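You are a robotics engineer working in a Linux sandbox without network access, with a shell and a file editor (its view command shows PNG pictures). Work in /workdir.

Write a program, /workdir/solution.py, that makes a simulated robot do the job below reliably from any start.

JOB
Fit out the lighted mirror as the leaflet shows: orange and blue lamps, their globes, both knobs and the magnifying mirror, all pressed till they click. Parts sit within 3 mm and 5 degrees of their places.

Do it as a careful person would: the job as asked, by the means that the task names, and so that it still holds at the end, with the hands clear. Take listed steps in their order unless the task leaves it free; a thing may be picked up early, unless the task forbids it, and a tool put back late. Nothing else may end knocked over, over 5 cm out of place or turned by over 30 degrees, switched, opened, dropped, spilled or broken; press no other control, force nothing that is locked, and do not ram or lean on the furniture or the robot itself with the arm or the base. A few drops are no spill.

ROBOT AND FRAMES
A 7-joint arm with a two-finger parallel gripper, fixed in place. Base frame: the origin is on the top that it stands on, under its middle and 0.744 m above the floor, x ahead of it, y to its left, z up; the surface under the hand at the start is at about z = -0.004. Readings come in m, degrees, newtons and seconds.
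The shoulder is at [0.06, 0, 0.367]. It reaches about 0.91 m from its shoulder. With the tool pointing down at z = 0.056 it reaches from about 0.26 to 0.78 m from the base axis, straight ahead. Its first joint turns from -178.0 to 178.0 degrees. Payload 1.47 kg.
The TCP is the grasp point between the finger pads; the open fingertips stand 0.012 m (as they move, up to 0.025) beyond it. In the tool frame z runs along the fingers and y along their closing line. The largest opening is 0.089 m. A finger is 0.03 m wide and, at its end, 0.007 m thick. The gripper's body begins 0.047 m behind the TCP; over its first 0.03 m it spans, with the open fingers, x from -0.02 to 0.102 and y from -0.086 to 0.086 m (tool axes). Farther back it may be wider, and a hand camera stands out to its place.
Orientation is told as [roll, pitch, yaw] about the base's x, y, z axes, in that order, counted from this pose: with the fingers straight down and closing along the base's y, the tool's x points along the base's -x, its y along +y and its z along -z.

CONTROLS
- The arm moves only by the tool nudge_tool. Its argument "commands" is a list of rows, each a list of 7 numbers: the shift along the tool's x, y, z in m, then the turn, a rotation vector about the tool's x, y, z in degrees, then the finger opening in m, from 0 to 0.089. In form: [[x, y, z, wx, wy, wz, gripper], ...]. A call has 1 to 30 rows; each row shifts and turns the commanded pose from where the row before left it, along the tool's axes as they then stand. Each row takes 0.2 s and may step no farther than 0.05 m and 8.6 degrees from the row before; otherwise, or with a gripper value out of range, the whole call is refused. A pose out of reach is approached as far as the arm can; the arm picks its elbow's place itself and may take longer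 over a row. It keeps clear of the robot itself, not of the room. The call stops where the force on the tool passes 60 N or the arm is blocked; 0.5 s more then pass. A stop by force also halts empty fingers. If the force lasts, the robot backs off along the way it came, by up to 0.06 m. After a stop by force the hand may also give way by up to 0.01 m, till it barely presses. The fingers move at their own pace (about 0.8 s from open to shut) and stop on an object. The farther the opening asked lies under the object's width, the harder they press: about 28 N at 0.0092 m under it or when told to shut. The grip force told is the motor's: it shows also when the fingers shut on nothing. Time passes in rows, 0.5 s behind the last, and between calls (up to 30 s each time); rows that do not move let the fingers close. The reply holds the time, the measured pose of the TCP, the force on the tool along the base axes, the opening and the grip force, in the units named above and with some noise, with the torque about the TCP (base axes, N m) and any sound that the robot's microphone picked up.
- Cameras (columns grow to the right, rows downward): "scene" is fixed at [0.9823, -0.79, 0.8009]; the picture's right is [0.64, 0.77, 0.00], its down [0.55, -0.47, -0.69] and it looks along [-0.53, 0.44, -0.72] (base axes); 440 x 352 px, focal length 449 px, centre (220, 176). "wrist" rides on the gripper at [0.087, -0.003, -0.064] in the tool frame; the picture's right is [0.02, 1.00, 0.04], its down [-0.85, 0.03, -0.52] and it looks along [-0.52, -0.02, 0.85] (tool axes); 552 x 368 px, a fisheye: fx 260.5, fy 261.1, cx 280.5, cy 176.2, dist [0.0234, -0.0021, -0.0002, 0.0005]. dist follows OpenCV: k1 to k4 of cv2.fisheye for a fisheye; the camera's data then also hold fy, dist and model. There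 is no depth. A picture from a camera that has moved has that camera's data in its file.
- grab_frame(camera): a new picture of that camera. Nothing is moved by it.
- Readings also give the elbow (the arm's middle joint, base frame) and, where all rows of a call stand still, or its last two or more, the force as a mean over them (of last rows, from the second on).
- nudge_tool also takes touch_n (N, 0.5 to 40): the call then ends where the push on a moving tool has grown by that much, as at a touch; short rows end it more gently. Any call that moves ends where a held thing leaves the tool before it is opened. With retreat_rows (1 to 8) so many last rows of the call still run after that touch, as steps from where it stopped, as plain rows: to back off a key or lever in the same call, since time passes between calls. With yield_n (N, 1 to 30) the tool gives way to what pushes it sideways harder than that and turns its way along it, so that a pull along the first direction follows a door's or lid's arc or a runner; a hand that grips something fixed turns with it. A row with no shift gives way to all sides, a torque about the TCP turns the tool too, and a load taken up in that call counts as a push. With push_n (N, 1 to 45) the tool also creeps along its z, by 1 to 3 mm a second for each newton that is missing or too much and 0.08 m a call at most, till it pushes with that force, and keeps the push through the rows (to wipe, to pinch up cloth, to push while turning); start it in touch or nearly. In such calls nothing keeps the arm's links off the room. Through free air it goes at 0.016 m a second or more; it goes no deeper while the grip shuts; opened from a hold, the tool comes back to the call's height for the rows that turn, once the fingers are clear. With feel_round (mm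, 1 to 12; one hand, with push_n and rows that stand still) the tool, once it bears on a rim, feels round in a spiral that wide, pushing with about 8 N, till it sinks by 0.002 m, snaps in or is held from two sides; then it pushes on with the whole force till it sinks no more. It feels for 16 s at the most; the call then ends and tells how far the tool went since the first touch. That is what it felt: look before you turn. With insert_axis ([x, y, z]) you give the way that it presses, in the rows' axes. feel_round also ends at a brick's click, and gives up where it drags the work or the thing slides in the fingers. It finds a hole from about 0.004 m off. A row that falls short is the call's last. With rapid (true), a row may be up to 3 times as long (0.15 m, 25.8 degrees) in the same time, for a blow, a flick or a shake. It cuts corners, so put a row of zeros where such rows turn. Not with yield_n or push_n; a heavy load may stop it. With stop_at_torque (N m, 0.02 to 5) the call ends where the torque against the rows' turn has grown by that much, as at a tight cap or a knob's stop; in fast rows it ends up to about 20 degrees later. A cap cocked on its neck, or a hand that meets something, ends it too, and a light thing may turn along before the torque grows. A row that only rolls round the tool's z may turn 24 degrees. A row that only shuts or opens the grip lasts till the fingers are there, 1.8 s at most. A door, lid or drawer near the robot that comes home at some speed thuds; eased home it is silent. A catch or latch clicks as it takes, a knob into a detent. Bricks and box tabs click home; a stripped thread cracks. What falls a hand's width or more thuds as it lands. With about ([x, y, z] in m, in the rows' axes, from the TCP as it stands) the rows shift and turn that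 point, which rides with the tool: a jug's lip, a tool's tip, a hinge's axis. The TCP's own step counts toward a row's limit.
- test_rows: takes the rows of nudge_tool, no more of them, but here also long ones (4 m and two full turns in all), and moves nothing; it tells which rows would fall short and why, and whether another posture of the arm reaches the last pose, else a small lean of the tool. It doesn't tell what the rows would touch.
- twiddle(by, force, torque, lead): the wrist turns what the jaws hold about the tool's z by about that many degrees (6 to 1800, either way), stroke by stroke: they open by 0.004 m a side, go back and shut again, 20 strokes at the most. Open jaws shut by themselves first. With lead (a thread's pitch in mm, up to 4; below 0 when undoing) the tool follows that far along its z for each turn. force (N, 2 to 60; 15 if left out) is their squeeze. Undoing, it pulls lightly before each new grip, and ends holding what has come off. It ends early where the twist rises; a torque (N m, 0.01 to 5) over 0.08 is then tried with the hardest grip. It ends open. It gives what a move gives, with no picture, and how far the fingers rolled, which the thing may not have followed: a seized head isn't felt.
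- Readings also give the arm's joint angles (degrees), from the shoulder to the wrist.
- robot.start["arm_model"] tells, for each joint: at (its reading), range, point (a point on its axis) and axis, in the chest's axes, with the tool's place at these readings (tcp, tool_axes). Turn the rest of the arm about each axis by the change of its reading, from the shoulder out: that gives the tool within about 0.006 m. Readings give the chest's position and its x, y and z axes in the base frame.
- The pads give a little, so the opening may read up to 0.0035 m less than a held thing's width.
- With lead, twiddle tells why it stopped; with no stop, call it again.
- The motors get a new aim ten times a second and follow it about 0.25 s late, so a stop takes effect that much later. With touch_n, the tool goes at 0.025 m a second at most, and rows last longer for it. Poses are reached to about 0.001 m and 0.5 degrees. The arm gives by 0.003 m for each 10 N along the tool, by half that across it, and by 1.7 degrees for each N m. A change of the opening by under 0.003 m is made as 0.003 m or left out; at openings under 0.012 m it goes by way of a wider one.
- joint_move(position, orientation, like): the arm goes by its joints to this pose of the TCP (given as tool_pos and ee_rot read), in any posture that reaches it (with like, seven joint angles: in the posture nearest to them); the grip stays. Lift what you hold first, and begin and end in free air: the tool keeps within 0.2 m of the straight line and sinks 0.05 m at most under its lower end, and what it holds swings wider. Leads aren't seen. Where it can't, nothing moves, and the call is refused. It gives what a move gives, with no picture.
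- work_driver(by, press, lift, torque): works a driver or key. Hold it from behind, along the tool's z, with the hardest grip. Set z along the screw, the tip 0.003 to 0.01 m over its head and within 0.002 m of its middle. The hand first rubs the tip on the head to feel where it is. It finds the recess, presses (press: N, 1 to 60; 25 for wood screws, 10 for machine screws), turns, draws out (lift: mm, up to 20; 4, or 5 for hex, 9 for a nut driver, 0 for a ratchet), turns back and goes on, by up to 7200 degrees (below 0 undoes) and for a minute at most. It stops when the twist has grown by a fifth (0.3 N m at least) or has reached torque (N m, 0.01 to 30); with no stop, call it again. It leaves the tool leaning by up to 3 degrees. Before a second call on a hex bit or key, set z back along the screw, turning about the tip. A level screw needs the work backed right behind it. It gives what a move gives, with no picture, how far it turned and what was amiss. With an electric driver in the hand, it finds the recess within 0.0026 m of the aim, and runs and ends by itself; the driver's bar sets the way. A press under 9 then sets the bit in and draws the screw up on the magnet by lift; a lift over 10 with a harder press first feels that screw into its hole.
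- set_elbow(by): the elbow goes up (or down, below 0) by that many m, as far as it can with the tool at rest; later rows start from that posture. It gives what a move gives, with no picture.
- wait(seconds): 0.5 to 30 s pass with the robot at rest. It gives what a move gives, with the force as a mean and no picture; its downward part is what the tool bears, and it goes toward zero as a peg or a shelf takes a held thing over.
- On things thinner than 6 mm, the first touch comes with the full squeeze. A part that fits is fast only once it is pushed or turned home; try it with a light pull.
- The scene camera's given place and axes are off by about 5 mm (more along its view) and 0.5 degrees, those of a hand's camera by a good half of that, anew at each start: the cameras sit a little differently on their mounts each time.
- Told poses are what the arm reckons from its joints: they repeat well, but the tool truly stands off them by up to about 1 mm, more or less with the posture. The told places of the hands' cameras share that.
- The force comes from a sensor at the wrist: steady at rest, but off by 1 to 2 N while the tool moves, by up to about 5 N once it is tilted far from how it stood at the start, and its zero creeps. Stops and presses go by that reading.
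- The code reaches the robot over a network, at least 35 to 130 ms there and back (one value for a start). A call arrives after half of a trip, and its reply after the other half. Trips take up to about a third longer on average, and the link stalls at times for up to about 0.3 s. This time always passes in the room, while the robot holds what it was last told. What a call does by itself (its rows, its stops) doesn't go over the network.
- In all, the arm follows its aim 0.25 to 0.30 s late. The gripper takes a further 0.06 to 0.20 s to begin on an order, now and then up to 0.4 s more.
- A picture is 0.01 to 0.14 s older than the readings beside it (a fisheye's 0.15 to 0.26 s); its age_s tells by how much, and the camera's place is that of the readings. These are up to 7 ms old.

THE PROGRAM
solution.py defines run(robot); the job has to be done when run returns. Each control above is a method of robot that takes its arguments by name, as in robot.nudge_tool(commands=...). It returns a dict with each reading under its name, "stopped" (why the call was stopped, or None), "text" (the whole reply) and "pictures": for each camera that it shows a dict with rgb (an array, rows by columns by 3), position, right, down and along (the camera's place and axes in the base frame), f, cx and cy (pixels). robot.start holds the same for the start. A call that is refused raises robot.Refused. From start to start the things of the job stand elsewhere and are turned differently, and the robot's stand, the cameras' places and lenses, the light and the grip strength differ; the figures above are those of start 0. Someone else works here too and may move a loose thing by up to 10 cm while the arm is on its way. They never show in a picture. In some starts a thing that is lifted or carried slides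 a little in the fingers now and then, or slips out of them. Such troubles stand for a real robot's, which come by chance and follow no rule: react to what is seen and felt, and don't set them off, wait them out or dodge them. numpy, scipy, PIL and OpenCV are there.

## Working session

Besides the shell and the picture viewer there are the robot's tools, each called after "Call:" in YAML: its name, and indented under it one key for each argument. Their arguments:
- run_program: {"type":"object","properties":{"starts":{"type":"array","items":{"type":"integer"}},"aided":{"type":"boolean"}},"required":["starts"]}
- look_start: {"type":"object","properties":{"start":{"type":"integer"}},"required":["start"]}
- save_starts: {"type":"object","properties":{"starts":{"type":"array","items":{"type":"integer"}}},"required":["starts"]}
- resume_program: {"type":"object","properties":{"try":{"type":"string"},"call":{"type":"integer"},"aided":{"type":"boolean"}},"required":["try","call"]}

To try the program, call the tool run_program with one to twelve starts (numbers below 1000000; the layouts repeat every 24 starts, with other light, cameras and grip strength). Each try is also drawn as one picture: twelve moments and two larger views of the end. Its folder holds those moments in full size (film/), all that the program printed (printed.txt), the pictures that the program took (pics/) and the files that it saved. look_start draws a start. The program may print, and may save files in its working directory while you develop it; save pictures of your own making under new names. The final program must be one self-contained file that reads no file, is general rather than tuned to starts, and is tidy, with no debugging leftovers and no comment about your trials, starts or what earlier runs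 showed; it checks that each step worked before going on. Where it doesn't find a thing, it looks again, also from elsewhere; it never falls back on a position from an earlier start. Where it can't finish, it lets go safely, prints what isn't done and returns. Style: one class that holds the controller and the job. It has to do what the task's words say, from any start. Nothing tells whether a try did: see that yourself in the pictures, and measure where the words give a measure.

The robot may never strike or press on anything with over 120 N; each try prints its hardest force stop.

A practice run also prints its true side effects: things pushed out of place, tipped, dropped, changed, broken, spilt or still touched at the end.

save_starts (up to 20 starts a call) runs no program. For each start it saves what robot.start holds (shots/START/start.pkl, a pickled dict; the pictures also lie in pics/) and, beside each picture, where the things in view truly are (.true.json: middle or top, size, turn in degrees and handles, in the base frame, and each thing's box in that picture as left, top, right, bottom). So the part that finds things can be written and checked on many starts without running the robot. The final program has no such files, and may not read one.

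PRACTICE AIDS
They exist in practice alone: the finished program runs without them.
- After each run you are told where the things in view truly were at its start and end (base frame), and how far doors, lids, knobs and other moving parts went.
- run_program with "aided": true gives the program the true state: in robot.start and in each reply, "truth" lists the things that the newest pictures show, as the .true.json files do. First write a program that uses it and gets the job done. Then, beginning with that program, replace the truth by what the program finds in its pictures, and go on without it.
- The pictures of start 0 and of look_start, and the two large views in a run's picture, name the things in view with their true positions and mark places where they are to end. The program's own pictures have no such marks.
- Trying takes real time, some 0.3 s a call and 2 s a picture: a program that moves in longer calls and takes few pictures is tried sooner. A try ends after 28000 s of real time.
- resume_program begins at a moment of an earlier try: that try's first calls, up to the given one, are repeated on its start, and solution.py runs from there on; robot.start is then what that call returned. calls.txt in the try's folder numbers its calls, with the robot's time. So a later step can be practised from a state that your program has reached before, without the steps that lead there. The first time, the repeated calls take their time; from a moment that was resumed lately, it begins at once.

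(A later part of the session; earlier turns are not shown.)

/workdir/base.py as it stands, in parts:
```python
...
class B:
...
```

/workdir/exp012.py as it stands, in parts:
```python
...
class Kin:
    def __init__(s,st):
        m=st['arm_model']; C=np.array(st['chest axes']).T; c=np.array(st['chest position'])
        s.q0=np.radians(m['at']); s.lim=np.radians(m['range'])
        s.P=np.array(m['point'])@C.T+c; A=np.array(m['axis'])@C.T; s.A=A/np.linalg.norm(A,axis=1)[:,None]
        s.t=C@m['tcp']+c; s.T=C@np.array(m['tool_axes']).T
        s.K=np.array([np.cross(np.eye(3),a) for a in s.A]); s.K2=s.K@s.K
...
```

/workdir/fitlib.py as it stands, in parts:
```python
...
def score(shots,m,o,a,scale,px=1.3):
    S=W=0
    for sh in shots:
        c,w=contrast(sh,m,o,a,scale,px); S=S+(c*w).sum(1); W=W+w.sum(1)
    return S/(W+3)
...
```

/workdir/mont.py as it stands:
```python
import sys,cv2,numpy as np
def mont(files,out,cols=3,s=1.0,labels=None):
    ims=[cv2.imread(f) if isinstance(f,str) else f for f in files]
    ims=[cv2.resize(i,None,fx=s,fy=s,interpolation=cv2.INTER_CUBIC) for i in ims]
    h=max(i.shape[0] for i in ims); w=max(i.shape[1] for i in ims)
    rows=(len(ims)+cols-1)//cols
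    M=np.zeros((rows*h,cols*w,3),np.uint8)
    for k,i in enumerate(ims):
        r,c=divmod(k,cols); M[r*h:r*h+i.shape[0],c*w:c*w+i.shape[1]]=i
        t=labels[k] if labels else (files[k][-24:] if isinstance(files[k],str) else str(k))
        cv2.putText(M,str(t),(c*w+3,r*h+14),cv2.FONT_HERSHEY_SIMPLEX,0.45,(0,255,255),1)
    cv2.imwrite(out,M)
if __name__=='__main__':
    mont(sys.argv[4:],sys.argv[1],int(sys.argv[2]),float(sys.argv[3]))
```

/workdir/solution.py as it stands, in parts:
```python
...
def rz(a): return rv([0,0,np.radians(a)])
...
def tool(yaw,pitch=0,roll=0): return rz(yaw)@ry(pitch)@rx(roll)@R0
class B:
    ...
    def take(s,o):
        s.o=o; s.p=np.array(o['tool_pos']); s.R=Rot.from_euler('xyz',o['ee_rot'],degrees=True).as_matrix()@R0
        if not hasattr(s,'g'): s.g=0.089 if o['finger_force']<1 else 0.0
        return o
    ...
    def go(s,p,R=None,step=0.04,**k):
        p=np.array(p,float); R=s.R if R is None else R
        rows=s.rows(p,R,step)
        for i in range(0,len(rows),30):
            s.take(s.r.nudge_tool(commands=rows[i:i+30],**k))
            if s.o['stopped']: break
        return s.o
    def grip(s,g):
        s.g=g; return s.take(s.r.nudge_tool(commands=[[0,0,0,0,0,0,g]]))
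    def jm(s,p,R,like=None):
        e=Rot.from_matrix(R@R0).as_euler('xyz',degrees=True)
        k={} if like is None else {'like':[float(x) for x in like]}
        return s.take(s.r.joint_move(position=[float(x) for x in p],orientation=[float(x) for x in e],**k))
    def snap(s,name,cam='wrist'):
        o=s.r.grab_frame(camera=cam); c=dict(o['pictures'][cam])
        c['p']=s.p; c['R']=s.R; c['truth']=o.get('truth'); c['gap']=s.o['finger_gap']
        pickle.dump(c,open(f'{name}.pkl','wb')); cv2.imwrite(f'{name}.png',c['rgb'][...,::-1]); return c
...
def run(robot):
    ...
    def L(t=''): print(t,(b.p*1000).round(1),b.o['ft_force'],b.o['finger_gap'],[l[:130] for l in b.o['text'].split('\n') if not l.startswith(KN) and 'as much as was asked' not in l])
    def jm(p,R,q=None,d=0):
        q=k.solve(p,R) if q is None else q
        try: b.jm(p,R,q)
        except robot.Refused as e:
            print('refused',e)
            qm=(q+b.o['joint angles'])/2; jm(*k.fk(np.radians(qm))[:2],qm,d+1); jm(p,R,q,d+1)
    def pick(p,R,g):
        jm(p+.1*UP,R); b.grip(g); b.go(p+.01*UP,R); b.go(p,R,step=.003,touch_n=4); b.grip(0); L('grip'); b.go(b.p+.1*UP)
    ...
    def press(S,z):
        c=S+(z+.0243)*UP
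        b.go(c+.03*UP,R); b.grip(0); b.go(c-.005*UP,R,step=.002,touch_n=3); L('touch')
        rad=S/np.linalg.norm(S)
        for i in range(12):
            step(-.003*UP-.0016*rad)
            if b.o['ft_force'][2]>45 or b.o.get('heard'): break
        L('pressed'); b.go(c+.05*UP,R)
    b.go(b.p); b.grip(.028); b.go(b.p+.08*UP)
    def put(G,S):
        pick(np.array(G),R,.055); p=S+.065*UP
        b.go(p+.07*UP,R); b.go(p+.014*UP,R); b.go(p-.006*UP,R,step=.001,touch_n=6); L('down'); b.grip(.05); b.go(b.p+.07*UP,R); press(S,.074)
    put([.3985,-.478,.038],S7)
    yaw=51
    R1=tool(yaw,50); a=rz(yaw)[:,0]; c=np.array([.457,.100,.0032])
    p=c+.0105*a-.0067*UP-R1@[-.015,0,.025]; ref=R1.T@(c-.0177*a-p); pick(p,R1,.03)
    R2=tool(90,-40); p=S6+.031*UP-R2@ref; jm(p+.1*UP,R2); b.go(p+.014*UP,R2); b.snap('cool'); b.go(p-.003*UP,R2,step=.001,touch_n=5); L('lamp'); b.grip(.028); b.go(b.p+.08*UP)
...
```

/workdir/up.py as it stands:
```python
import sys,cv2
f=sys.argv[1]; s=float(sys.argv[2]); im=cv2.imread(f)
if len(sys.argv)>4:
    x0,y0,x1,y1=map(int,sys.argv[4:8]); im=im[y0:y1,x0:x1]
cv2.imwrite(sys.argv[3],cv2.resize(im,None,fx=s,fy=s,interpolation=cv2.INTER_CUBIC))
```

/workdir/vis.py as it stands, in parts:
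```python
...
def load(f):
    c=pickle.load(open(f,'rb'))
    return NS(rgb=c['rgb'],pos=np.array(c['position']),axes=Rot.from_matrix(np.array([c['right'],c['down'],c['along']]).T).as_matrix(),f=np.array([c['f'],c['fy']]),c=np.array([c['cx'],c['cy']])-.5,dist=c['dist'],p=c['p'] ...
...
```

```bash
cd /workdir && python3 up.py runs/018_start0/cool.png 4 v/a.png 200 110 400 300; python3 up.py runs/012_start0/lamp.png 4 v/b.png 200 110 400 300; python3 mont.py v/a.png 2 1 v/a.png v/b.png; grep -n "feel" runs/011_start0/printed.txt | cut -c1-700 | head -1; ls runs/011_start0 | head -30
```

```text
14:feel 70.8 [-0.1  0.5 -2.1] [-0.2, -0.5, 3.7] 0.0135 28.3 ['mean force: [-2.73, -1.33, 11.23]', 'the tool went since the first touch: [0.0002, -0.0019, -0.0092]', 'heard: snap', 'stopped in row 5: it sank and bears again, or is held from two sides; the commanded pose is now the measured one']
calls.txt
end.pkl
end.png
film
film.png
globe.pkl
globe.png
globe2.pkl
globe2.png
knob.pkl
knob.png
knob2.pkl
knob2.png
lamp.pkl
lamp.png
lamp2.pkl
lamp2.png
mag.pkl
mag.png
mag2.pkl
mag2.png
pics
printed.txt
solution.py
```

View /workdir/v/a.png

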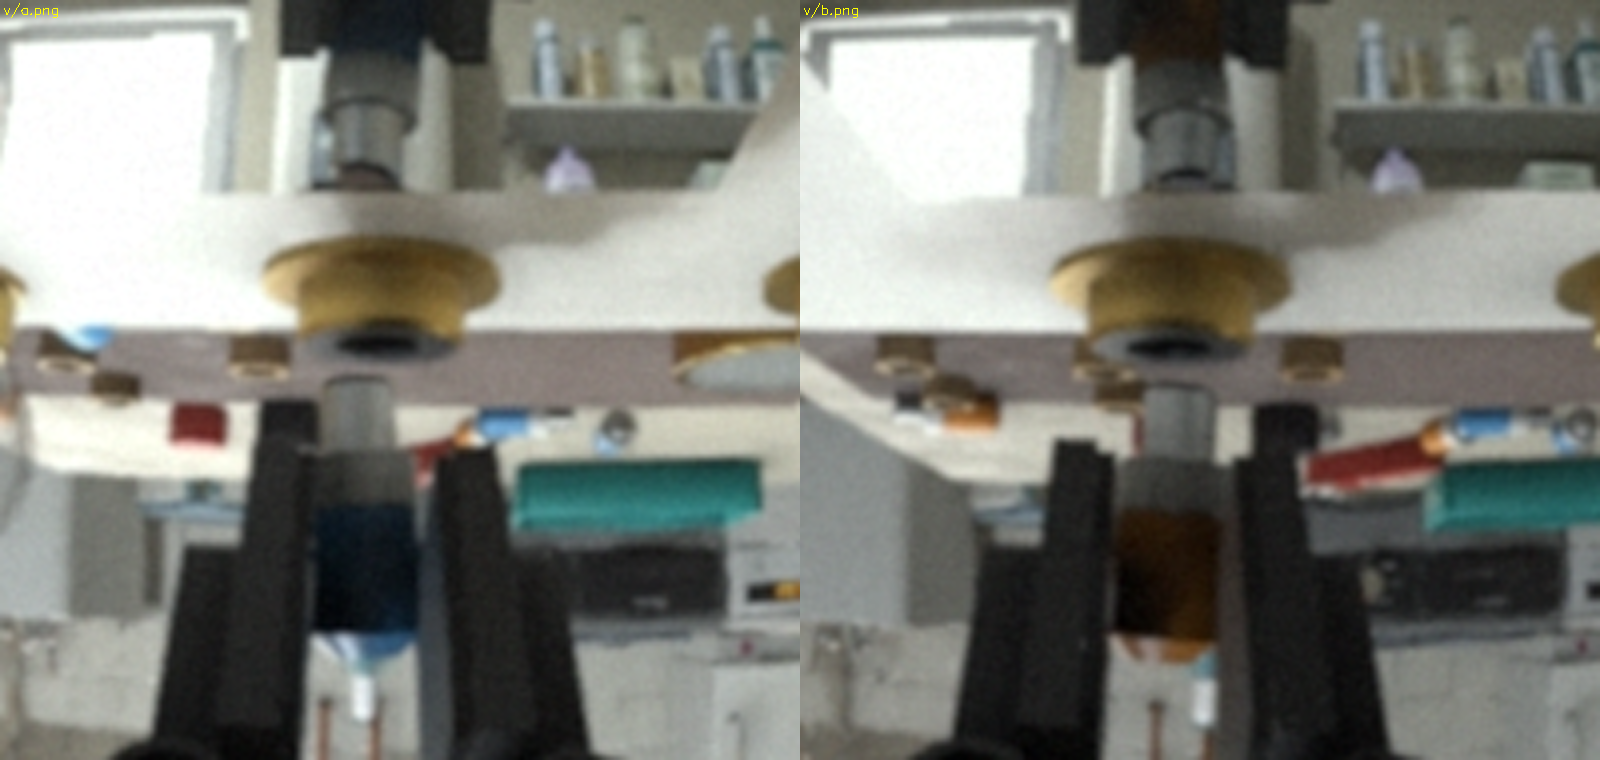

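```bash
cd /workdir && grep -n "feel_round" runs/011_start0/solution.py; python3 - <<'EOF'
s=open('/workdir/solution.py').read()
i=s.index("    b.go(b.p); b.grip(.028)")
s=s[:i]+'''    S7=np.array([.5191,-.1665,0]); S6=S7+.0673*v; S5=S6+.0673*v; u=rz(97)[:,0]
    def put(G,S):
        pick(np.array(G),R,.055); p=S+.065*UP
        b.go(p+.07*UP,R); b.go(p+.014*UP,R); b.go(p-.006*UP,R,step=.001,touch_n=6); L('down'); b.grip(.05); b.go(b.p+.07*UP,R); press(S,.074)
    def lamp(yaw,c,S,y2=90):
        R1=tool(yaw,50); a=rz(yaw)[:,0]; c=np.array(c)
        p=c+.0105*a-.0067*UP-R1@[-.015,0,.025]; ref=R1.T@(c-.0177*a-p); pick(p,R1,.03)
        R2=tool(y2,-40); p=S+.031*UP-R2@ref; jm(p+.1*UP,R2); b.go(p+.014*UP,R2); b.snap('l%d'%yaw); b.go(p-.003*UP,R2,step=.001,touch_n=3); L('lamp')
        b.take(robot.nudge_tool(commands=[[0]*7]*5,feel_round=4,push_n=22,insert_axis=[float(x) for x in -b.R.T@UP])); L('feel')
        b.grip(.028); b.go(b.p+.08*UP)
        jm(S+.14*UP,R); press(S,.065)
    lamp(51,[.457,.100,.0032],S6)
    put([.4833,-.4865,.038],S6)
    lamp(238,[.419,.011,.0112],S5)
    put([.3985,-.478,.038],S5)
'''
open('/workdir/solution.py','w').write(s)
EOF
```

```text
99:        b.take(robot.nudge_tool(commands=[[0,0,0,0,0,0,0]]*5,push_n=20,feel_round=5,insert_axis=list(b.R.T@-UP))); L('feel')
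```

Call:
run_program:
  starts: [0]
  aided: true

```text
start 0: the program ran to its end; ended at 172 s after 96 calls; force stops 0; side effects: none; picture: runs/019_start0/film.png
truly, at the start (base frame, m): mirror frame middle [0.489, -0.277, 0.022], turned 97.0 degrees; warm lamp middle [0.4, 0.088, 0.003], turned 161.0 degrees; lamp globe middle [0.641, -0.569, 0.025], turned -23.0 degrees; cool lamp middle [0.348, 0.087, 0.003], turned 11.0 degrees; lamp globe middle [0.642, -0.51, 0.025], turned -94.0 degrees; warm lamp middle [0.469, -0.111, 0.011], turned 85.0 degrees; lamp globe middle [0.354, -0.654, 0.014], turned 177.0 degrees; cool lamp middle [0.389, 0.06, 0.003], turned 104.0 degrees; lamp globe middle [0.398, -0.478, 0.025], turned 18.0 degrees; cool lamp middle [0.516, -0.094, 0.011], turned 179.0 degrees; lamp globe middle [0.228, -0.569, 0.017], turned 171.0 degrees; warm lamp middle [0.584, 0.034, 0.011], turned 84.0 degrees; lamp globe middle [0.483, -0.486, 0.025], turned -150.0 degrees; cool lamp middle [0.457, 0.1, 0.003], turned 141.0 degrees; lamp globe middle [0.327, -0.226, 0.025], turned 118.0 degrees; warm lamp middle [0.419, 0.011, 0.011], turned 148.0 degrees
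truly, at the end (base frame, m): mirror frame middle [0.483, -0.274, 0.022], turned 97.0 degrees; warm lamp middle [0.4, 0.088, 0.003], turned 161.0 degrees; lamp globe middle [0.641, -0.569, 0.025], turned -23.0 degrees; cool lamp middle [0.348, 0.087, 0.003], turned 11.0 degrees; lamp globe middle [0.643, -0.51, 0.025], turned -94.0 degrees; warm lamp middle [0.469, -0.111, 0.011], turned 85.0 degrees; lamp globe middle [0.354, -0.654, 0.014], turned 177.0 degrees; cool lamp middle [0.389, 0.06, 0.003], turned 104.0 degrees; lamp globe middle [0.377, -0.178, 0.052], turned 23.0 degrees; cool lamp middle [0.516, -0.094, 0.011], turned 179.0 degrees; lamp globe middle [0.228, -0.569, 0.017], turned 171.0 degrees; warm lamp middle [0.584, 0.034, 0.011], turned 84.0 degrees; lamp globe middle [0.446, -0.171, 0.052], turned -162.0 degrees; cool lamp middle [0.446, -0.171, 0.047], turned -103.0 degrees; lamp globe middle [0.328, -0.226, 0.025], turned 118.0 degrees; warm lamp middle [0.378, -0.179, 0.047], turned -73.0 degrees
grip [470.  115.7  24.6] [0.5, -1.8, 0.1] 0.014 []
lamp [ 452.2 -195.6   77.3] [-1.1, 0.5, 3.1] 0.014 []
feel [ 451.2 -196.7   66.3] [-1.0, 1.1, 4.0] 0.0135 ['the tool went since the first touch: [-0.0015, -0.0008, -0.0106]', 'heard: snap', 'stopped in row 5: it sank and bears again, or is held from two sides; the commanded pose is now the measured one']
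touch [ 452.  -174.9   88.9] [0.5, 0.0, 0.6] 0.0 []
pressed [ 451.4 -174.2   88.2] [-1.1, 2.2, 48.5] 0.0 []
grip [ 483.4 -486.6   38.4] [-0.6, 0.6, 2.6] 0.0367 []
down [ 452.6 -174.2   65.7] [0.0, -0.2, 0.7] 0.0367 []
touch [ 453.2 -175.5   98. ] [0.1, -0.4, 0.4] 0.0 []
pressed [ 452.2 -174.4   97.7] [-2.0, 1.8, 45.4] 0.0 []
grip [407.7  -6.5  32.8] [-0.9, 0.9, 1.6] 0.0145 []
refused it found no way there; nothing moved
lamp [ 385.5 -203.7   69. ] [-0.8, 0.2, 3.5] 0.014 []
feel [ 378.3 -196.5   67.5] [-3.0, -8.0, 13.9] 0.014 ['the tool went since the first touch: [-0.007, 0.0071, -0.0013]']
touch [ 385.3 -183.6   90.1] [0.2, 0.0, 1.4] 0.0 []
pressed [ 385.  -183.6   88.4] [0.9, -0.1, 16.2] 0.0 ['heard: snap']
grip [ 398.9 -478.3   38. ] [-0.1, 0.0, 0.6] 0.0365 []
down [ 383.9 -181.6   73.7] [-3.0, 3.0, 4.3] 0.0352 []
touch [ 386.8 -183.6   98. ] [0.1, 0.0, 0.1] 0.0 []
pressed [ 385.1 -183.1   97.6] [-1.7, 2.9, 50.9] 0.0 []
```

```bash
cd /workdir && ls runs/019_start0/film; python3 -c "
import cv2; im=cv2.imread('runs/019_start0/film.png'); print(im.shape); h=im.shape[0]; cv2.imwrite('v/a.png',im[int(h*.55):])"
```

```text
00_0s.png
01_14s.png
02_33s.png
03_44s.png
04_54s.png
05_65s.png
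06_84s.png
07_96s.png
08_119s.png
09_133s.png
10_156s.png
11_172s.png
(1000, 1280, 3)
```

View /workdir/v/a.png

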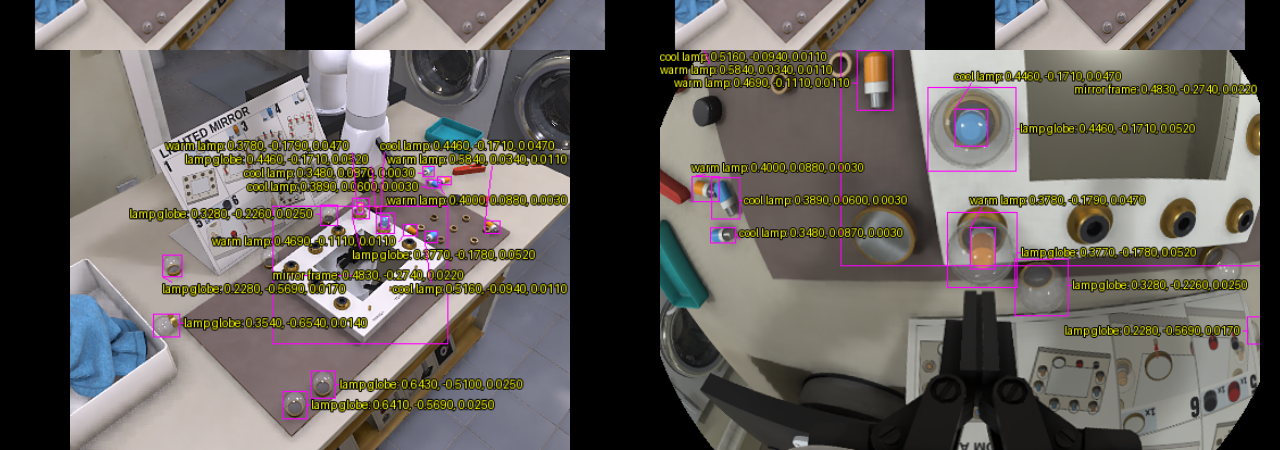

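```bash
cd /workdir && cp solution.py exp019.py; cat kin.py base.py > solution.py; cat >> solution.py <<'EOF'
def run(robot):
    b=B(robot); UP=np.array([0,0,1.])
    KN=('clock','tool_pos','ee_rot','ft_force','torque','finger_gap','finger_force','joint angles','elbow','joints allow','chest','mean')
    def L(t=''): print(t,b.o['clock'],(b.p*1000).round(1),b.o['ee_rot'],b.o['ft_force'],[l[:130] for l in b.o['text'].split('\n') if not l.startswith(KN) and 'as much as was asked' not in l])
    R=tool(180,0)
    b.go(b.p+.05*UP,R); b.grip(.055)
    T=np.array([.5210,-.1666,.031+.035]); v=rz(97)@[0,1,0]
    b.go(T+.06*UP,R); b.go(T,R); b.grip(0); L('grip')
    zs=[]
    for rep in range(3):
        for y in range(180,59,-15):
            b.go(T+.003*UP,tool(y)); b.go(T-.004*UP,tool(y),step=.001,touch_n=4); zs.append(round(b.p[2]*1000,1))
            if b.o.get('heard'): L('heard')
        b.grip(.048); b.go(b.p+.05*UP); b.go(b.p,R); b.go(b.p-.05*UP,R); b.grip(0)
    print([float(z) for z in zs])
    S=T+.0673*v
    b.go(T+.04*UP,R); b.go(S+.04*UP,R)
    for mode in ({'push_n':12},{'push_n':12,'yield_n':1.5}):
      for o in ((2,0),(-2,0),(0,2)):
        p=S+np.r_[o,0]/1000
        b.go(p+.014*UP,R); b.go(p-.006*UP,R,step=.001,touch_n=3); L(o)
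        b.take(robot.nudge_tool(commands=[[0]*7]*10,**mode)); L(mode); b.go(b.p+.016*UP,R)
EOF
```

```text
(no output)
```

Call:
resume_program:
  try: "012_start0"
  call: 139

```text
start 0: the program ran to its end; ended at 361 s after 100 calls; force stops 0; side effects: vanity globe5 is still touched; picture: runs/020_start0/film.png
truly, at the start (base frame, m): mirror frame middle [0.489, -0.277, 0.022], turned 97.0 degrees; warm lamp middle [0.4, 0.088, 0.003], turned 161.0 degrees; lamp globe middle [0.641, -0.569, 0.025], turned -23.0 degrees; cool lamp middle [0.348, 0.087, 0.003], turned 11.0 degrees; lamp globe middle [0.642, -0.51, 0.025], turned -94.0 degrees; warm lamp middle [0.469, -0.111, 0.011], turned 85.0 degrees; lamp globe middle [0.354, -0.654, 0.014], turned 177.0 degrees; cool lamp middle [0.389, 0.06, 0.003], turned 104.0 degrees; lamp globe middle [0.398, -0.478, 0.025], turned 18.0 degrees; cool lamp middle [0.516, -0.094, 0.011], turned 179.0 degrees; lamp globe middle [0.228, -0.569, 0.017], turned 171.0 degrees; warm lamp middle [0.584, 0.034, 0.011], turned 84.0 degrees; lamp globe middle [0.483, -0.486, 0.025], turned -150.0 degrees; cool lamp middle [0.457, 0.1, 0.003], turned 141.0 degrees; lamp globe middle [0.327, -0.226, 0.025], turned 118.0 degrees; warm lamp middle [0.419, 0.011, 0.011], turned 148.0 degrees
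truly, at the end (base frame, m): mirror frame middle [0.49, -0.278, 0.022], turned 97.0 degrees; warm lamp middle [0.4, 0.088, 0.003], turned 161.0 degrees; lamp globe middle [0.641, -0.569, 0.025], turned -23.0 degrees; cool lamp middle [0.348, 0.087, 0.003], turned 11.0 degrees; lamp globe middle [0.643, -0.51, 0.025], turned -95.0 degrees; warm lamp middle [0.47, -0.111, 0.011], turned 85.0 degrees; lamp globe middle [0.354, -0.654, 0.014], turned 177.0 degrees; cool lamp middle [0.389, 0.06, 0.003], turned 104.0 degrees; lamp globe middle [0.399, -0.478, 0.025], turned 18.0 degrees; cool lamp middle [0.517, -0.095, 0.011], turned 179.0 degrees; lamp globe middle [0.228, -0.569, 0.017], turned 171.0 degrees; warm lamp middle [0.585, 0.034, 0.011], turned 84.0 degrees; lamp globe middle [0.454, -0.172, 0.069], turned -158.0 degrees; cool lamp middle [0.457, 0.1, 0.003], turned 141.0 degrees; lamp globe middle [0.328, -0.226, 0.025], turned 118.0 degrees; warm lamp middle [0.521, -0.166, 0.047], turned -79.0 degrees
grip 202.4 [ 520.5 -166.4   65.2] [-0.2, -0.1, 179.7] [-0.1, -0.1, 0.6] []
[65.5, 65.6, 65.5, 65.5, 65.4, 65.4, 65.5, 65.4, 65.2, 65.8, 65.5, 65.7, 65.6, 65.6, 65.4, 65.7, 65.5, 65.6, 65.6, 65.6, 65.5, 65.5, 65.6, 65.5, 65.7, 65.3, 65.5]
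(2, 0) 319.5 [ 455.5 -175.1   72.7] [-0.1, 0.1, -179.7] [-0.3, -0.1, 0.6] []
{'push_n': 12} 322.1 [ 456.5 -175.6   72.5] [0.0, -0.2, -179.9] [-3.5, 0.9, 11.7] []
(-2, 0) 327.6 [ 452.6 -174.8   66.6] [0.0, -0.1, 179.7] [0.5, 0.1, 0.5] []
{'push_n': 12} 330.2 [ 453.3 -175.2   66.4] [0.0, 0.2, 179.7] [-2.6, 2.1, 11.8] []
(0, 2) 334.9 [ 453.9 -173.5   72.3] [0.0, -0.2, 179.8] [0.0, -0.1, 0.2] []
{'push_n': 12} 337.6 [ 454.3 -173.9   71.6] [0.3, -0.3, 179.6] [-4.2, -0.3, 12.0] []
(2, 0) 342.3 [ 456.5 -174.8   72.7] [-0.2, 0.1, -180.0] [0.2, -0.1, 0.6] []
{'push_n': 12, 'yield_n': 1.5} 345.0 [ 458.3 -175.1   72.5] [-0.1, -0.2, 179.9] [-0.7, 0.3, 12.2] []
(-2, 0) 350.5 [ 453.2 -174.8   66.9] [-0.1, -0.2, 179.9] [-0.1, -0.2, 0.3] []
{'push_n': 12, 'yield_n': 1.5} 353.2 [ 453.4 -175.1   66.4] [-0.1, 0.6, 179.8] [-1.4, 0.4, 11.8] []
(0, 2) 357.9 [ 455.  -173.    72.3] [0.0, -0.1, 179.8] [-0.1, -0.1, 0.7] []
{'push_n': 12, 'yield_n': 1.5} 360.5 [ 457.2 -173.6   72.5] [0.3, -0.3, 179.8] [-0.5, -0.1, 11.7] []
```

```bash
cd /workdir; python3 - <<'EOF'
import pickle,json,glob,numpy as np
np.set_printoptions(precision=3,suppress=True,linewidth=200)
for st in [s for s in range(27) if s!=11]:
    T={}
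    for f in glob.glob(f'shots/{st}/pics/*.true.json')+glob.glob(f'shots/{st}/*.true.json'):
        j=json.load(open(f)); j=j if isinstance(j,list) else j.get('things',j)
        for t in j: T[(t['name'],tuple(t['centre']))]=t
    T=list(T.values())
    if st==0: print(T[0],T[1],T[2],sep='\n')
    fr=[t for t in T if 'frame' in t['name']][0]; s=fr['size'][0]/.27
    L=[t for t in T if t['name'].endswith('lamp')]; G=[t for t in T if 'globe' in t['name']]
    r=lambda t:np.hypot(t['centre'][0]-.06,t['centre'][1])
    n=min(L,key=r)
    print(st,'s %.3f'%s,'h/s %.1f'%(fr['size'][2]/s*1000),'foot',fr['foot_top_z'],'table',min(t['foot_top_z'][0] for t in T),'lamp r',np.sort([r(t) for t in L])[[0,1,-1]],n['centre'][:2],n['yaw'],'globe r',np.sort([r(t) for t in G])[[0,-1]],np.array(G[0]['size'])/s*1000)
print(pickle.load(open('shots/0/start.pkl','rb'))['arm_model'])
EOF
```

```text
{'name': 'mirror frame', 'centre': [0.489, -0.277, 0.022], 'size': [0.273, 0.244, 0.037], 'yaw': 97.0, 'tilt': 0, 'foot_top_z': [0.004, 0.041], 'box': [178, 137, 333, 261]}
{'name': 'warm lamp', 'centre': [0.4, 0.088, 0.003], 'size': [0.015, 0.015, 0.035], 'yaw': 161.0, 'tilt': 91, 'foot_top_z': [-0.006, 0.012], 'box': [323, 111, 335, 118]}
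{'name': 'lamp globe', 'centre': [0.641, -0.569, 0.025], 'size': [0.039, 0.039, 0.042], 'yaw': -23.0, 'tilt': 0, 'foot_top_z': [0.004, 0.046], 'box': [187, 300, 208, 324]}
0 s 1.011 h/s 36.6 foot [0.004, 0.041] table -0.012 lamp r [0.301 0.334 0.525] [0.348, 0.087] 11.0 globe r [0.35  0.813] [38.571 38.571 41.538]
1 s 1.030 h/s 36.9 foot [0.005, 0.043] table -0.005 lamp r [0.296 0.398 0.571] [0.345, -0.08] 83.0 globe r [0.366 0.827] [37.878 37.878 41.763]
2 s 1.022 h/s 36.2 foot [0.0, 0.037] table -0.01 lamp r [0.308 0.318 0.55 ] [0.366, -0.034] 153.0 globe r [0.448 0.829] [38.152 38.152 42.065]
3 s 1.019 h/s 36.3 foot [0.0, 0.037] table -0.01 lamp r [0.276 0.332 0.498] [0.292, -0.15] -176.0 globe r [0.452 0.836] [38.291 38.291 42.218]
4 s 1.007 h/s 36.7 foot [0.004, 0.041] table -0.005 lamp r [0.282 0.325 0.51 ] [0.341, -0.023] 58.0 globe r [0.505 0.779] [38.713 38.713 41.691]
5 s 1.037 h/s 36.6 foot [0.002, 0.04] table -0.007 lamp r [0.349 0.356 0.558] [0.358, -0.182] 141.0 globe r [0.621 0.836] [38.571 38.571 41.464]
6 s 1.026 h/s 37.0 foot [-0.001, 0.037] table -0.01 lamp r [0.321 0.33  0.563] [0.377, -0.052] 139.0 globe r [0.63  0.815] [38.014 38.014 41.913]
7 s 0.967 h/s 36.2 foot [-0.001, 0.035] table -0.011 lamp r [0.34  0.365 0.572] [0.397, -0.048] 76.0 globe r [0.501 0.732] [38.276 38.276 42.414]
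8 s 1.033 h/s 36.8 foot [0.006, 0.044] table -0.004 lamp r [0.266 0.302 0.53 ] [0.312, -0.084] 30.0 globe r [0.634 0.806] [37.742 37.742 41.613]
9 s 0.974 h/s 37.0 foot [0.007, 0.043] table -0.004 lamp r [0.179 0.257 0.488] [0.235, -0.039] 84.0 globe r [0.591 0.782] [37.985 37.985 42.091]
10 s 0.974 h/s 37.0 foot [0.007, 0.042] table -0.004 lamp r [0.277 0.278 0.504] [0.327, 0.075] -162.0 globe r [0.429 0.793] [37.985 37.985 42.091]
12 s 1.022 h/s 36.2 foot [0.001, 0.039] table -0.015 lamp r [0.212 0.231 0.492] [0.269, -0.038] -84.0 globe r [0.432 0.808] [38.152 38.152 42.065]
13 s 0.967 h/s 36.2 foot [0.002, 0.038] table -0.015 lamp r [0.339 0.403 0.573] [0.396, -0.045] 72.0 globe r [0.491 0.815] [38.276 38.276 42.414]
14 s 1.015 h/s 36.5 foot [0.003, 0.04] table -0.007 lamp r [0.351 0.36  0.556] [0.404, -0.071] -12.0 globe r [0.444 0.842] [38.431 38.431 42.372]
15 s 0.989 h/s 36.4 foot [0.004, 0.041] table -0.005 lamp r [0.201 0.325 0.531] [0.196, 0.148] -19.0 globe r [0.551 0.788] [38.427 38.427 42.472]
16 s 1.011 h/s 36.6 foot [0.006, 0.043] table -0.004 lamp r [0.292 0.306 0.566] [0.346, -0.06] 60.0 globe r [0.645 0.781] [38.571 38.571 41.538]
17 s 0.959 h/s 36.5 foot [0.003, 0.038] table -0.007 lamp r [0.278 0.317 0.49 ] [0.241, -0.211] -127.0 globe r [0.609 0.797] [38.571 38.571 41.699]
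18 s 0.993 h/s 36.3 foot [-0.002, 0.034] table -0.018 lamp r [0.29  0.3   0.565] [0.334, -0.096] 94.0 globe r [0.387 0.781] [38.284 38.284 42.313]
19 s 0.993 h/s 36.3 foot [0.007, 0.044] table -0.002 lamp r [0.401 0.402 0.549] [0.452, -0.086] -17.0 globe r [0.414 0.797] [38.284 38.284 42.313]
20 s 0.981 h/s 36.7 foot [0.0, 0.036] table -0.01 lamp r [0.387 0.395 0.52 ] [0.447, 0.017] 82.0 globe r [0.62  0.836] [38.717 38.717 41.774]
21 s 0.996 h/s 37.1 foot [0.001, 0.038] table -0.008 lamp r [0.329 0.4   0.551] [0.334, -0.182] 142.0 globe r [0.495 0.829] [38.141 38.141 42.156]
22 s 0.989 h/s 36.4 foot [0.001, 0.037] table -0.015 lamp r [0.139 0.155 0.474] [0.193, 0.04] 135.0 globe r [0.405 0.822] [38.427 38.427 41.461]
23 s 1.015 h/s 36.5 foot [0.001, 0.039] table -0.015 lamp r [0.295 0.31  0.572] [0.355, -0.006] 101.0 globe r [0.513 0.785] [38.431 38.431 42.372]
24 s 1.011 h/s 36.6 foot [0.004, 0.041] table -0.012 lamp r [0.3   0.331 0.525] [0.347, 0.087] 11.0 globe r [0.35  0.813] [38.571 38.571 41.538]
25 s 1.030 h/s 36.9 foot [0.005, 0.043] table -0.005 lamp r [0.296 0.398 0.571] [0.345, -0.08] 83.0 globe r [0.366 0.827] [37.878 37.878 41.763]
26 s 1.022 h/s 36.2 foot [0.0, 0.037] table -0.01 lamp r [0.306 0.308 0.55 ] [0.359, 0.064] 85.0 globe r [0.448 0.829] [38.152 38.152 42.065]
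{'at': [-99.57, -53.7, 67.55, 126.04, 48.45, 84.25, 129.08], 'range': [[-175.0, 175.0], [-116.0, 118.0], [-175.0, 175.0], [-3.0, 181.0], [-175.0, 175.0], [-95.0, 178.0], [-175.0, 175.0]], 'point': [[0.06, 0.0, 0.0], [0.06, 0.0, 0.0], [0.0993, 0.2329, 0.1735], [0.1451, 0.2131, 0.1896], [0.4084, -0.0187, 0.2067], [0.4084, -0.0187, 0.2067], [0.4563, -0.0778, 0.1098]], 'axis': [[0.0, 0.0, 1.0], [0.9861, -0.1662, 0.0], [0.134, 0.7947, 0.592], [0.4675, 0.476, -0.7449], [0.6277, -0.7721, -0.0994], [0.7759, 0.6309, -0.0002], [0.0003, -0.0008, -1.0]], 'slides': [False, False, False, False, False, False, False], 'tcp': [0.4564, -0.0779, -0.04], 'tool_axes': [[-1.0, -0.0006, -0.0003], [-0.0006, 1.0, -0.0008], [0.0003, -0.0008, -1.0]]}
```

```bash
cd /workdir && python3 mont.py v/a.png 3 1.1 runs/008_start{22,9,15,12,13,23}/o.png
```

```text
(no output)
```

View /workdir/v/a.png

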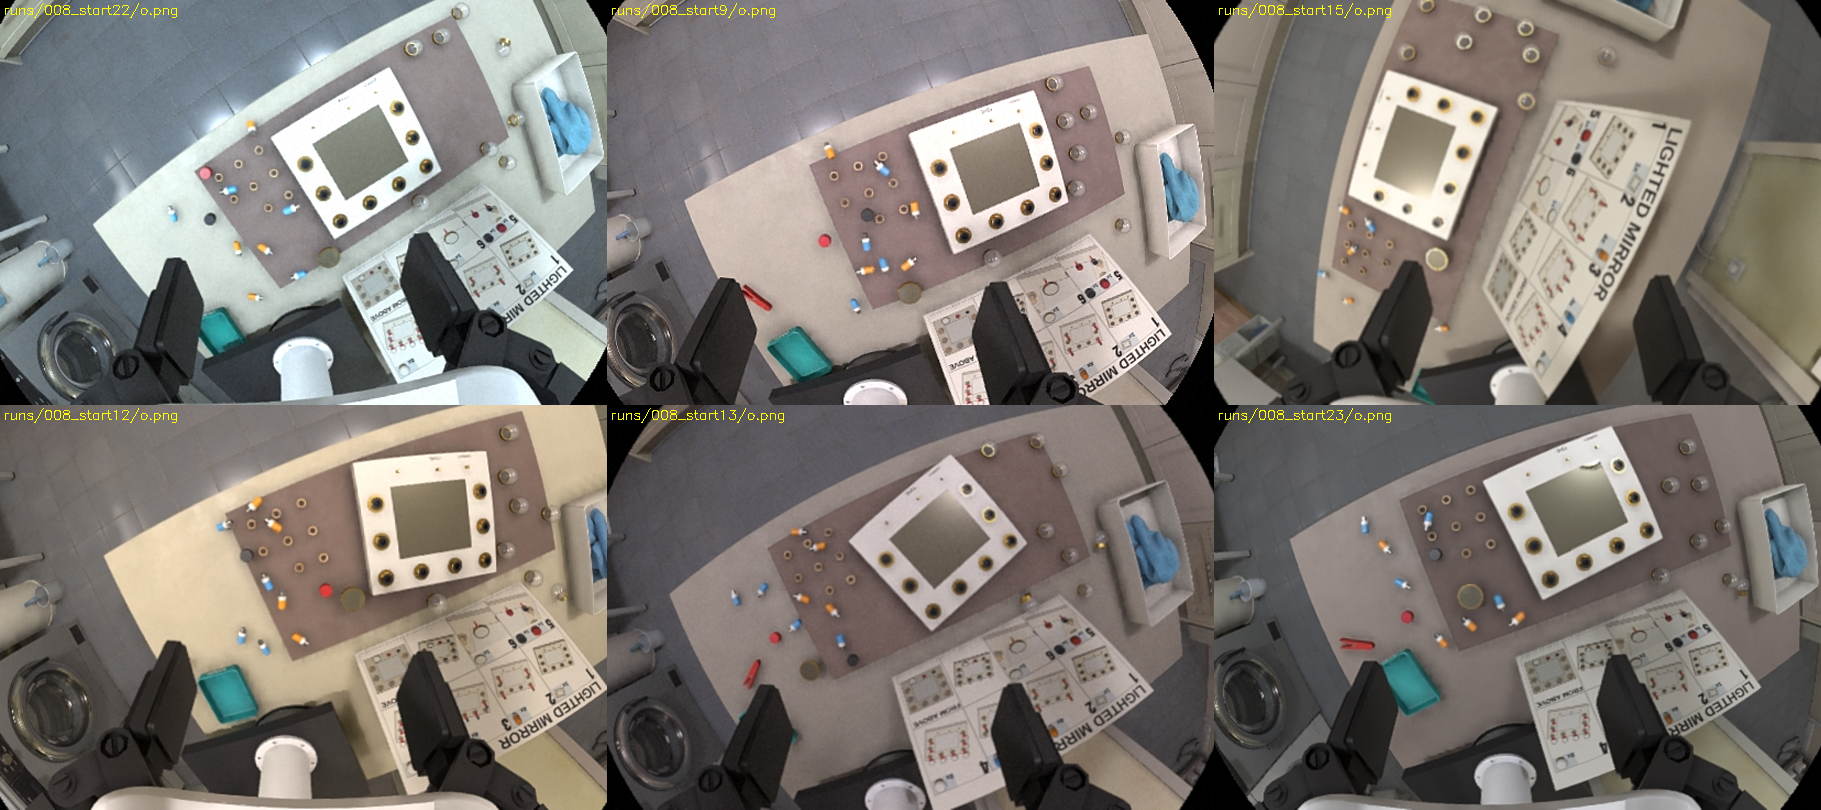

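```bash
mkdir -p /workdir/src && cd /workdir && cat > src/a_head.py <<'EOF'
"""Fit out the lighted mirror: lamps, globes, knobs and the magnifying mirror."""
from itertools import product
from types import SimpleNamespace as Record

import cv2
import numpy as np
from scipy import ndimage
from scipy.optimize import least_squares
from scipy.spatial import cKDTree
from scipy.spatial.transform import Rotation

MM = 0.001
EX, EY, UP = np.eye(3)
FINGERS_DOWN = np.diag([-1.0, 1.0, -1.0])
WIDE_OPEN = 0.089

# How the red, green and blue of a material stand out from grey surroundings.
TINTS = dict(air=(0, 0, 0), glass=(0, 0, 0), steel=(0, 0, 0), white=(0.15, 0.15, 0.15),
             brass=(0.5, 0.4, -0.9), orange=(0.9, 0, -0.9), blue=(-0.9, 0, 0.9), red=(0.9, -0.5, -0.4),
             slate=(-0.25, -0.2, 0.05), black=(-0.3, -0.3, -0.2))

# Round things as stacks of tubes: (from, to, inner radius, outer radius, material), in mm at unit scale.
LAMP_FOOT = [(0, 11, 0, 4.6, "steel"), (11, 17.3, 0, 7.3, "white")]
SHAPES = {
    "orange lamp": LAMP_FOOT + [(17.3, 31.6, 0, 7, "orange"), (31.6, 33.6, 0, 4.6, "orange")],
    "blue lamp": LAMP_FOOT + [(17.3, 31.6, 0, 7, "blue"), (31.6, 33.6, 0, 4.6, "blue")],
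    "globe": [(0, 8.5, 11.3, 13.3, "brass")],
    "red knob": [(0, 16, 0, 11.8, "red")],
    "black knob": [(0, 16, 0, 11.8, "black")],
    "magnifier": [(0, 13, 0, 6, "brass"), (13, 21.5, 20.6, 22.7, "brass"), (13, 21.5, 0, 20.6, "glass")],
    "holder": [(0, 9, 5.2, 7.5, "brass")],
    "socket": [(0, 2, 0, 15.8, "brass"), (2, 9.5, 0, 11, "brass"), (9.5, 10.5, 5.35, 10, "slate"),
               (9.5, 10.4, 0, 5.35, "black")],
    "pin": [(0, 11.5, 0, 2.35, "brass")],
}
BALL_AT, BALL_RADIUS = 22.8, 19.1


def unit(v):
    return v / (np.linalg.norm(v, axis=-1, keepdims=True) + 1e-12)


def norm(v):
    return np.linalg.norm(v, axis=-1)


def level(v):
    """The horizontal part of a vector."""
    return v * [1, 1, 0]


def turn(axis, degrees):
    return Rotation.from_rotvec(np.asarray(axis) * np.radians(degrees)).as_matrix()


def heading(v):
    return np.degrees(np.arctan2(v[1], v[0]))


def tool(yaw, pitch=0.0, roll=0.0):
    """Tool axes: the wrist leans toward the heading yaw by pitch, which lifts the camera on the far side."""
    return turn(UP, yaw) @ turn(EY, pitch) @ turn(EX, roll) @ FINGERS_DOWN


def fingertip(gap):
    """How far the fingertips stand beyond the TCP at this opening."""
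    return MM * np.interp(gap / MM, [0, 15, 30, 45, 60, 75, 89], [24.3, 25, 24.7, 23.6, 20.8, 17, 12.2])


def hand_boxes(gap):
    """Middles and half sizes, in tool axes, of the boxes that make up the hand; the pads come first."""
    y, z = gap / MM / 2, fingertip(gap) / MM
    finger = [(-15, 15, y, y + 7, z - 42, z), (-9, 9, y + 7, y + 14, z - 52, z - 10),
              (-13, 13, y, y + 30, z - 70, z - 46), (-15, 15, 0, min(y + 52, 86), -95, z - 62)]
    boxes = [(a, b, side * c, side * d, e, f) for a, b, c, d, e, f in finger for side in (1, -1)]
    boxes += [(-22, 30, -54, 54, -100, -47), (-40, 40, -54, 54, -170, -90), (-60, -35, -25, 25, -123, -86),
              (30, 100, -28, 28, -110, -82), (82, 106, -16, 16, -85, -57), (100, 118, -16, 16, -95, -72)]
    ends = np.array(boxes).reshape(-1, 3, 2) * MM
    return ends.mean(2), np.ptp(ends, axis=2) / 2
EOF
cat > src/b_see.py <<'EOF'


def make_shot(picture, tool_pos, tool_rot, gap):
    """A wrist picture with its lens, its pose as told, and a mask of what the hand leaves free."""
    axes = Rotation.from_matrix(np.transpose([picture[k] for k in ("right", "down", "along")])).as_matrix()
    shot = Record(rgb=cv2.GaussianBlur(picture["rgb"].astype("f4"), (0, 0), 0.7) + 8, tool_rot=tool_rot,
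                  pos=np.array(picture["position"]), axes=axes, lens=[*picture["dist"][::-1], 1],
                  focal=np.array([picture["f"], picture["fy"]]),
                  centre=np.array([picture["cx"], picture["cy"]]) - 0.5)
    shot.told = shot.pos, shot.axes
    rows, cols = np.indices(shot.rgb.shape[:2])
    free = (np.hypot(cols - shot.centre[0], rows - shot.centre[1]) < 1.04 * shot.focal[0]).astype("u1")
    lattice = np.array(list(product(np.linspace(-1, 1, 5), repeat=3)))
    for middle, half in list(zip(*hand_boxes(gap)))[:9]:
        pixels = project(shot, tool_pos + (middle + half * lattice) @ tool_rot.T)
        cv2.fillConvexPoly(free, cv2.convexHull(pixels.round().astype("i4")), 0)
    shot.free = cv2.erode(free, np.ones((13, 13))).astype("f4")
    return shot


def remount(shot, error):
    """Correct a shot's pose by the shift and turn of the camera on its bracket."""
    shot.pos = shot.told[0] + shot.tool_rot @ error[:3]
    shot.axes = shot.told[1] @ Rotation.from_rotvec(error[3:6]).as_matrix()
    return shot


def project(shot, points):
    d = (points - shot.pos) @ shot.axes
    r = np.hypot(d[..., 0], d[..., 1]) + 1e-12
    angle = np.arctan2(r, d[..., 2])
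    return shot.centre + shot.focal * d[..., :2] * (angle * np.polyval(shot.lens, angle ** 2) / r)[..., None]


def sample(shot, points):
    """Colours at a 2-D array of points, and whether each is in free view."""
    pixels = project(shot, points).astype("f4")
    return (cv2.remap(shot.rgb, pixels, None, cv2.INTER_LINEAR, borderMode=cv2.BORDER_REPLICATE),
            cv2.remap(shot.free, pixels, None, cv2.INTER_NEAREST))


def plane(middle, reach, step):
    """A level square grid of points round a middle."""
    ticks = np.arange(-round(reach / step), round(reach / step) + 1) * step
    return middle + ticks[:, None, None] * EX + ticks[None, :, None] * EY


def first_material(tubes, eye, points):
    """The material that each ray from the eye through a point meets first, all in the shape's own axes."""
    ray = unit(points - eye)
    flat = (ray[:, :2] ** 2).sum(1) + 1e-12
    nearest = -(ray[:, :2] @ eye[:2]) / flat
    miss = eye[:2] @ eye[:2] - nearest ** 2 * flat
    depth, material = np.full(len(ray), np.inf), np.zeros(len(ray), int)
    for low, high, inner, outer, name in tubes:
        caps = np.sort([(s - eye[2]) / (ray[:, 2] + 1e-12) for s in (low, high)], axis=0)
        bore, chord = (np.sqrt(np.maximum(r * r - miss, 0) / flat) for r in (inner, outer))
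        enter = np.maximum(caps[0], nearest - chord)
        enter = np.where(abs(enter - nearest) < bore, nearest + bore, enter)
        hit = enter < np.minimum(np.minimum(caps[1], nearest + chord), depth)
        depth[hit], material[hit] = enter[hit], list(TINTS).index(name)
    return material


def outline(tubes, eye, ball=None):
    """Visible edges of a round shape, in its own axes: rows of point, normal and expected colour step."""
    toward = unit(level(eye) + 1e-6 * EX)
    aside = np.cross(UP, toward)
    points, tangents = [], []
    for s, r in {(s, r) for tube in tubes for s in tube[:2] for r in tube[2:4] if r}:
        angle = np.linspace(0, 2 * np.pi, int(8 + 1.6 * r), endpoint=False)[:, None]
        radial = np.cos(angle) * toward + np.sin(angle) * aside
        points += list(s * UP + r * radial)
        tangents += list(np.cross(UP, radial))
    for (low, high, _, r, _), side in product(tubes, (1, -1)):
        for s in np.arange(low + 1, high - 0.5, 1.7):
            points.append(s * UP + r * (side * aside + toward * r / max(norm(eye[:2]), 3 * r)))
            tangents.append(UP)
    points = np.array(points)
    normals = unit(np.cross(tangents, eye - points))
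    inside, outside = (first_material(tubes, eye, points + step * normals) for step in (-0.3, 0.3))
    tints = np.array(list(TINTS.values()))
    edges = np.c_[points, normals, tints[inside] - tints[outside]][inside != outside]
    if ball is not None:
        view, angle = unit(eye - ball * UP), np.linspace(0, 2 * np.pi, 36, endpoint=False)[:, None]
        radial = np.cos(angle) * np.cross(aside, view) + np.sin(angle) * aside
        rim = ball * UP + radial * BALL_RADIUS / np.sqrt(1 - (BALL_RADIUS / norm(eye - ball * UP)) ** 2)
        seen = (first_material(tubes, eye, rim) == 0) & (radial[:, 2] > -0.7)
        edges = np.r_[edges, np.c_[rim, radial, 0 * rim][seen]]
    return edges


def edge_score(shots, edges, pos, rot, scale, pixels):
    """Mean contrast across the edges (one set for each shot), for a batch of poses."""
    total, count = 0, 10
    for shot, rows in zip(shots, edges):
        points = pos[:, None] + rows[:, :3] * scale * MM @ rot.transpose(0, 2, 1)
        step = rows[:, 3:6] @ rot.transpose(0, 2, 1) * (pixels / shot.focal[0] * norm(points - shot.pos))[..., None]
        (inside, free_in), (outside, free_out) = sample(shot, points - step), sample(shot, points + step)
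        change = (inside - outside) / (inside + outside)
        contrast = np.arcsinh(((change * rows[:, 6:]).sum(-1) + 0.2 * norm(change)) / 0.04)
        total = total + (contrast * free_in * free_out).sum(1)
        count = count + (free_in * free_out).sum(1)
    return total / count


def fit(shots, edges_from, pos, rot, scale, spread, pivot=0.0, rounds=15):
    """Move a pose till the outline lies on the pictures' edges; gives position, axes and score.

    Each row of spread is a motion (shift, then turn about the pivot on the thing's axis) to be searched."""
    random = np.random.default_rng(0)
    middle, cover = pos + pivot * rot[:, 2], np.eye(len(spread))
    for i in range(rounds):
        if i % 4 == 0:
            edges = [edges_from((shot.pos - pos) @ rot / (scale * MM)) for shot in shots]
        draws = random.multivariate_normal(np.zeros(len(spread)), cover, 20 * len(spread))
        moves = draws @ spread
        rots = Rotation.from_rotvec(moves[:, 3:]).as_matrix() @ rot
        scores = edge_score(shots, edges, middle + moves[:, :3] - pivot * rots[:, :, 2], rots, scale,
                            max(1.2, 3 * 0.8 ** i))
        best = draws[np.argsort(-scores)[:len(draws) // 8]]
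        cover = 0.3 * cover + 0.7 * best.T @ best / len(best)
        move = best.mean(0) @ spread
        middle, rot = middle + move[:3], Rotation.from_rotvec(move[3:]).as_matrix() @ rot
        pos = middle - pivot * rot[:, 2]
    return pos, rot, scores.max()


def motions(shifts=(), turns=()):
    """Rows for fit's spread, from shifts in mm and turns in degrees."""
    return np.array([[*np.multiply(s, MM), 0, 0, 0] for s in shifts] + [[0, 0, 0, *np.radians(t)] for t in turns])
EOF
cat > dev.py <<'EOF'
import glob,pickle,time,sys
for _f in sorted(glob.glob('/workdir/src/*.py')): exec(compile(open(_f).read(),_f,'exec'))
from mont import mont
np.set_printoptions(precision=2,suppress=True,linewidth=190)
ST=(0,1,3,5,8,9,12,13,15,18,22,23)
def load(f,err=None):
    c=pickle.load(open(f,'rb')); s=make_shot(c,c['p'],c['R'],c.get('gap',.089)); s.raw=c
    return s if err is None else remount(s,err)
def truth(st): return pickle.load(open(f'runs/008_start{st}/start.pkl','rb'))['truth']
def draw(sh,ef,pos,rot,scale,half=.03,n=240,mid=None,marks=True):
    E=ef((sh.pos-pos)@rot/(scale*MM)); P=pos+E[:,:3]*scale*MM@rot.T
    C=(P.max(0)+P.min(0))/2 if mid is None else mid
    z=unit(C-sh.pos); x=unit(np.cross(sh.axes[:,1],z)); y=np.cross(z,x); g=np.linspace(-half,half,n); A,B=np.meshgrid(g,g)
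    im=cv2.remap(sh.raw['rgb'][...,::-1].copy(),project(sh,C+A[...,None]*x+B[...,None]*y).astype('f4'),None,cv2.INTER_CUBIC)
    D=P-sh.pos; D=D*(norm(C-sh.pos)/(D@z))[:,None]
    if marks:
        for a,b in zip(D@x,D@y): cv2.circle(im,(int(round((a/half+1)*(n-1)/2)),int(round((b/half+1)*(n-1)/2))),1,(0,255,0),-1)
    return im
EOF
cat > t4.py <<'EOF'
from dev import *
cal=pickle.load(open('cal.pkl','rb')); ims=[]
for st in (0,22):
    s=load(f'runs/008_start{st}/c0.pkl',cal[st][0]); im=s.raw['rgb'][...,::-1].copy(); im[s.free==0,2]=160; ims.append(im)
for st in (0,5):
    fr=truth(st)[0]; sc=fr['size'][0]/.27; P=cal[st][1]; F=turn(UP,heading(P[5:].mean(0)-P[:3].mean(0)))
    C=P.mean(0)-F@[0,.041025*sc,.0105*sc]; print(C,fr)
    s=load(f'runs/008_start{st}/c0.pkl',cal[st][0]); print(s.pos-C)
    g=plane(0,.15,.0005); im=sample(s,C+g@F.T*sc)[0][...,::-1].clip(0,255).astype('u1').copy()
    for k in range(0,601,20): im[k,295:305]=(0,0,255); im[295:305,k]=(0,0,255)
    ims.append(im)
mont(ims,'v/a.png',2,1)
EOF
python3 t4.py
```

```text
[ 0.49 -0.28  0.03] {'name': 'mirror frame', 'centre': [0.489, -0.277, 0.022], 'size': [0.273, 0.244, 0.037], 'yaw': 97.0, 'tilt': 0, 'foot_top_z': [0.004, 0.041]}
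[0.   0.   0.27]
[ 0.49 -0.38  0.03] {'name': 'mirror frame', 'centre': [0.493, -0.375, 0.021], 'size': [0.28, 0.25, 0.038], 'yaw': 87.0, 'tilt': 0, 'foot_top_z': [0.002, 0.04]}
[ 0.   -0.    0.27]
```

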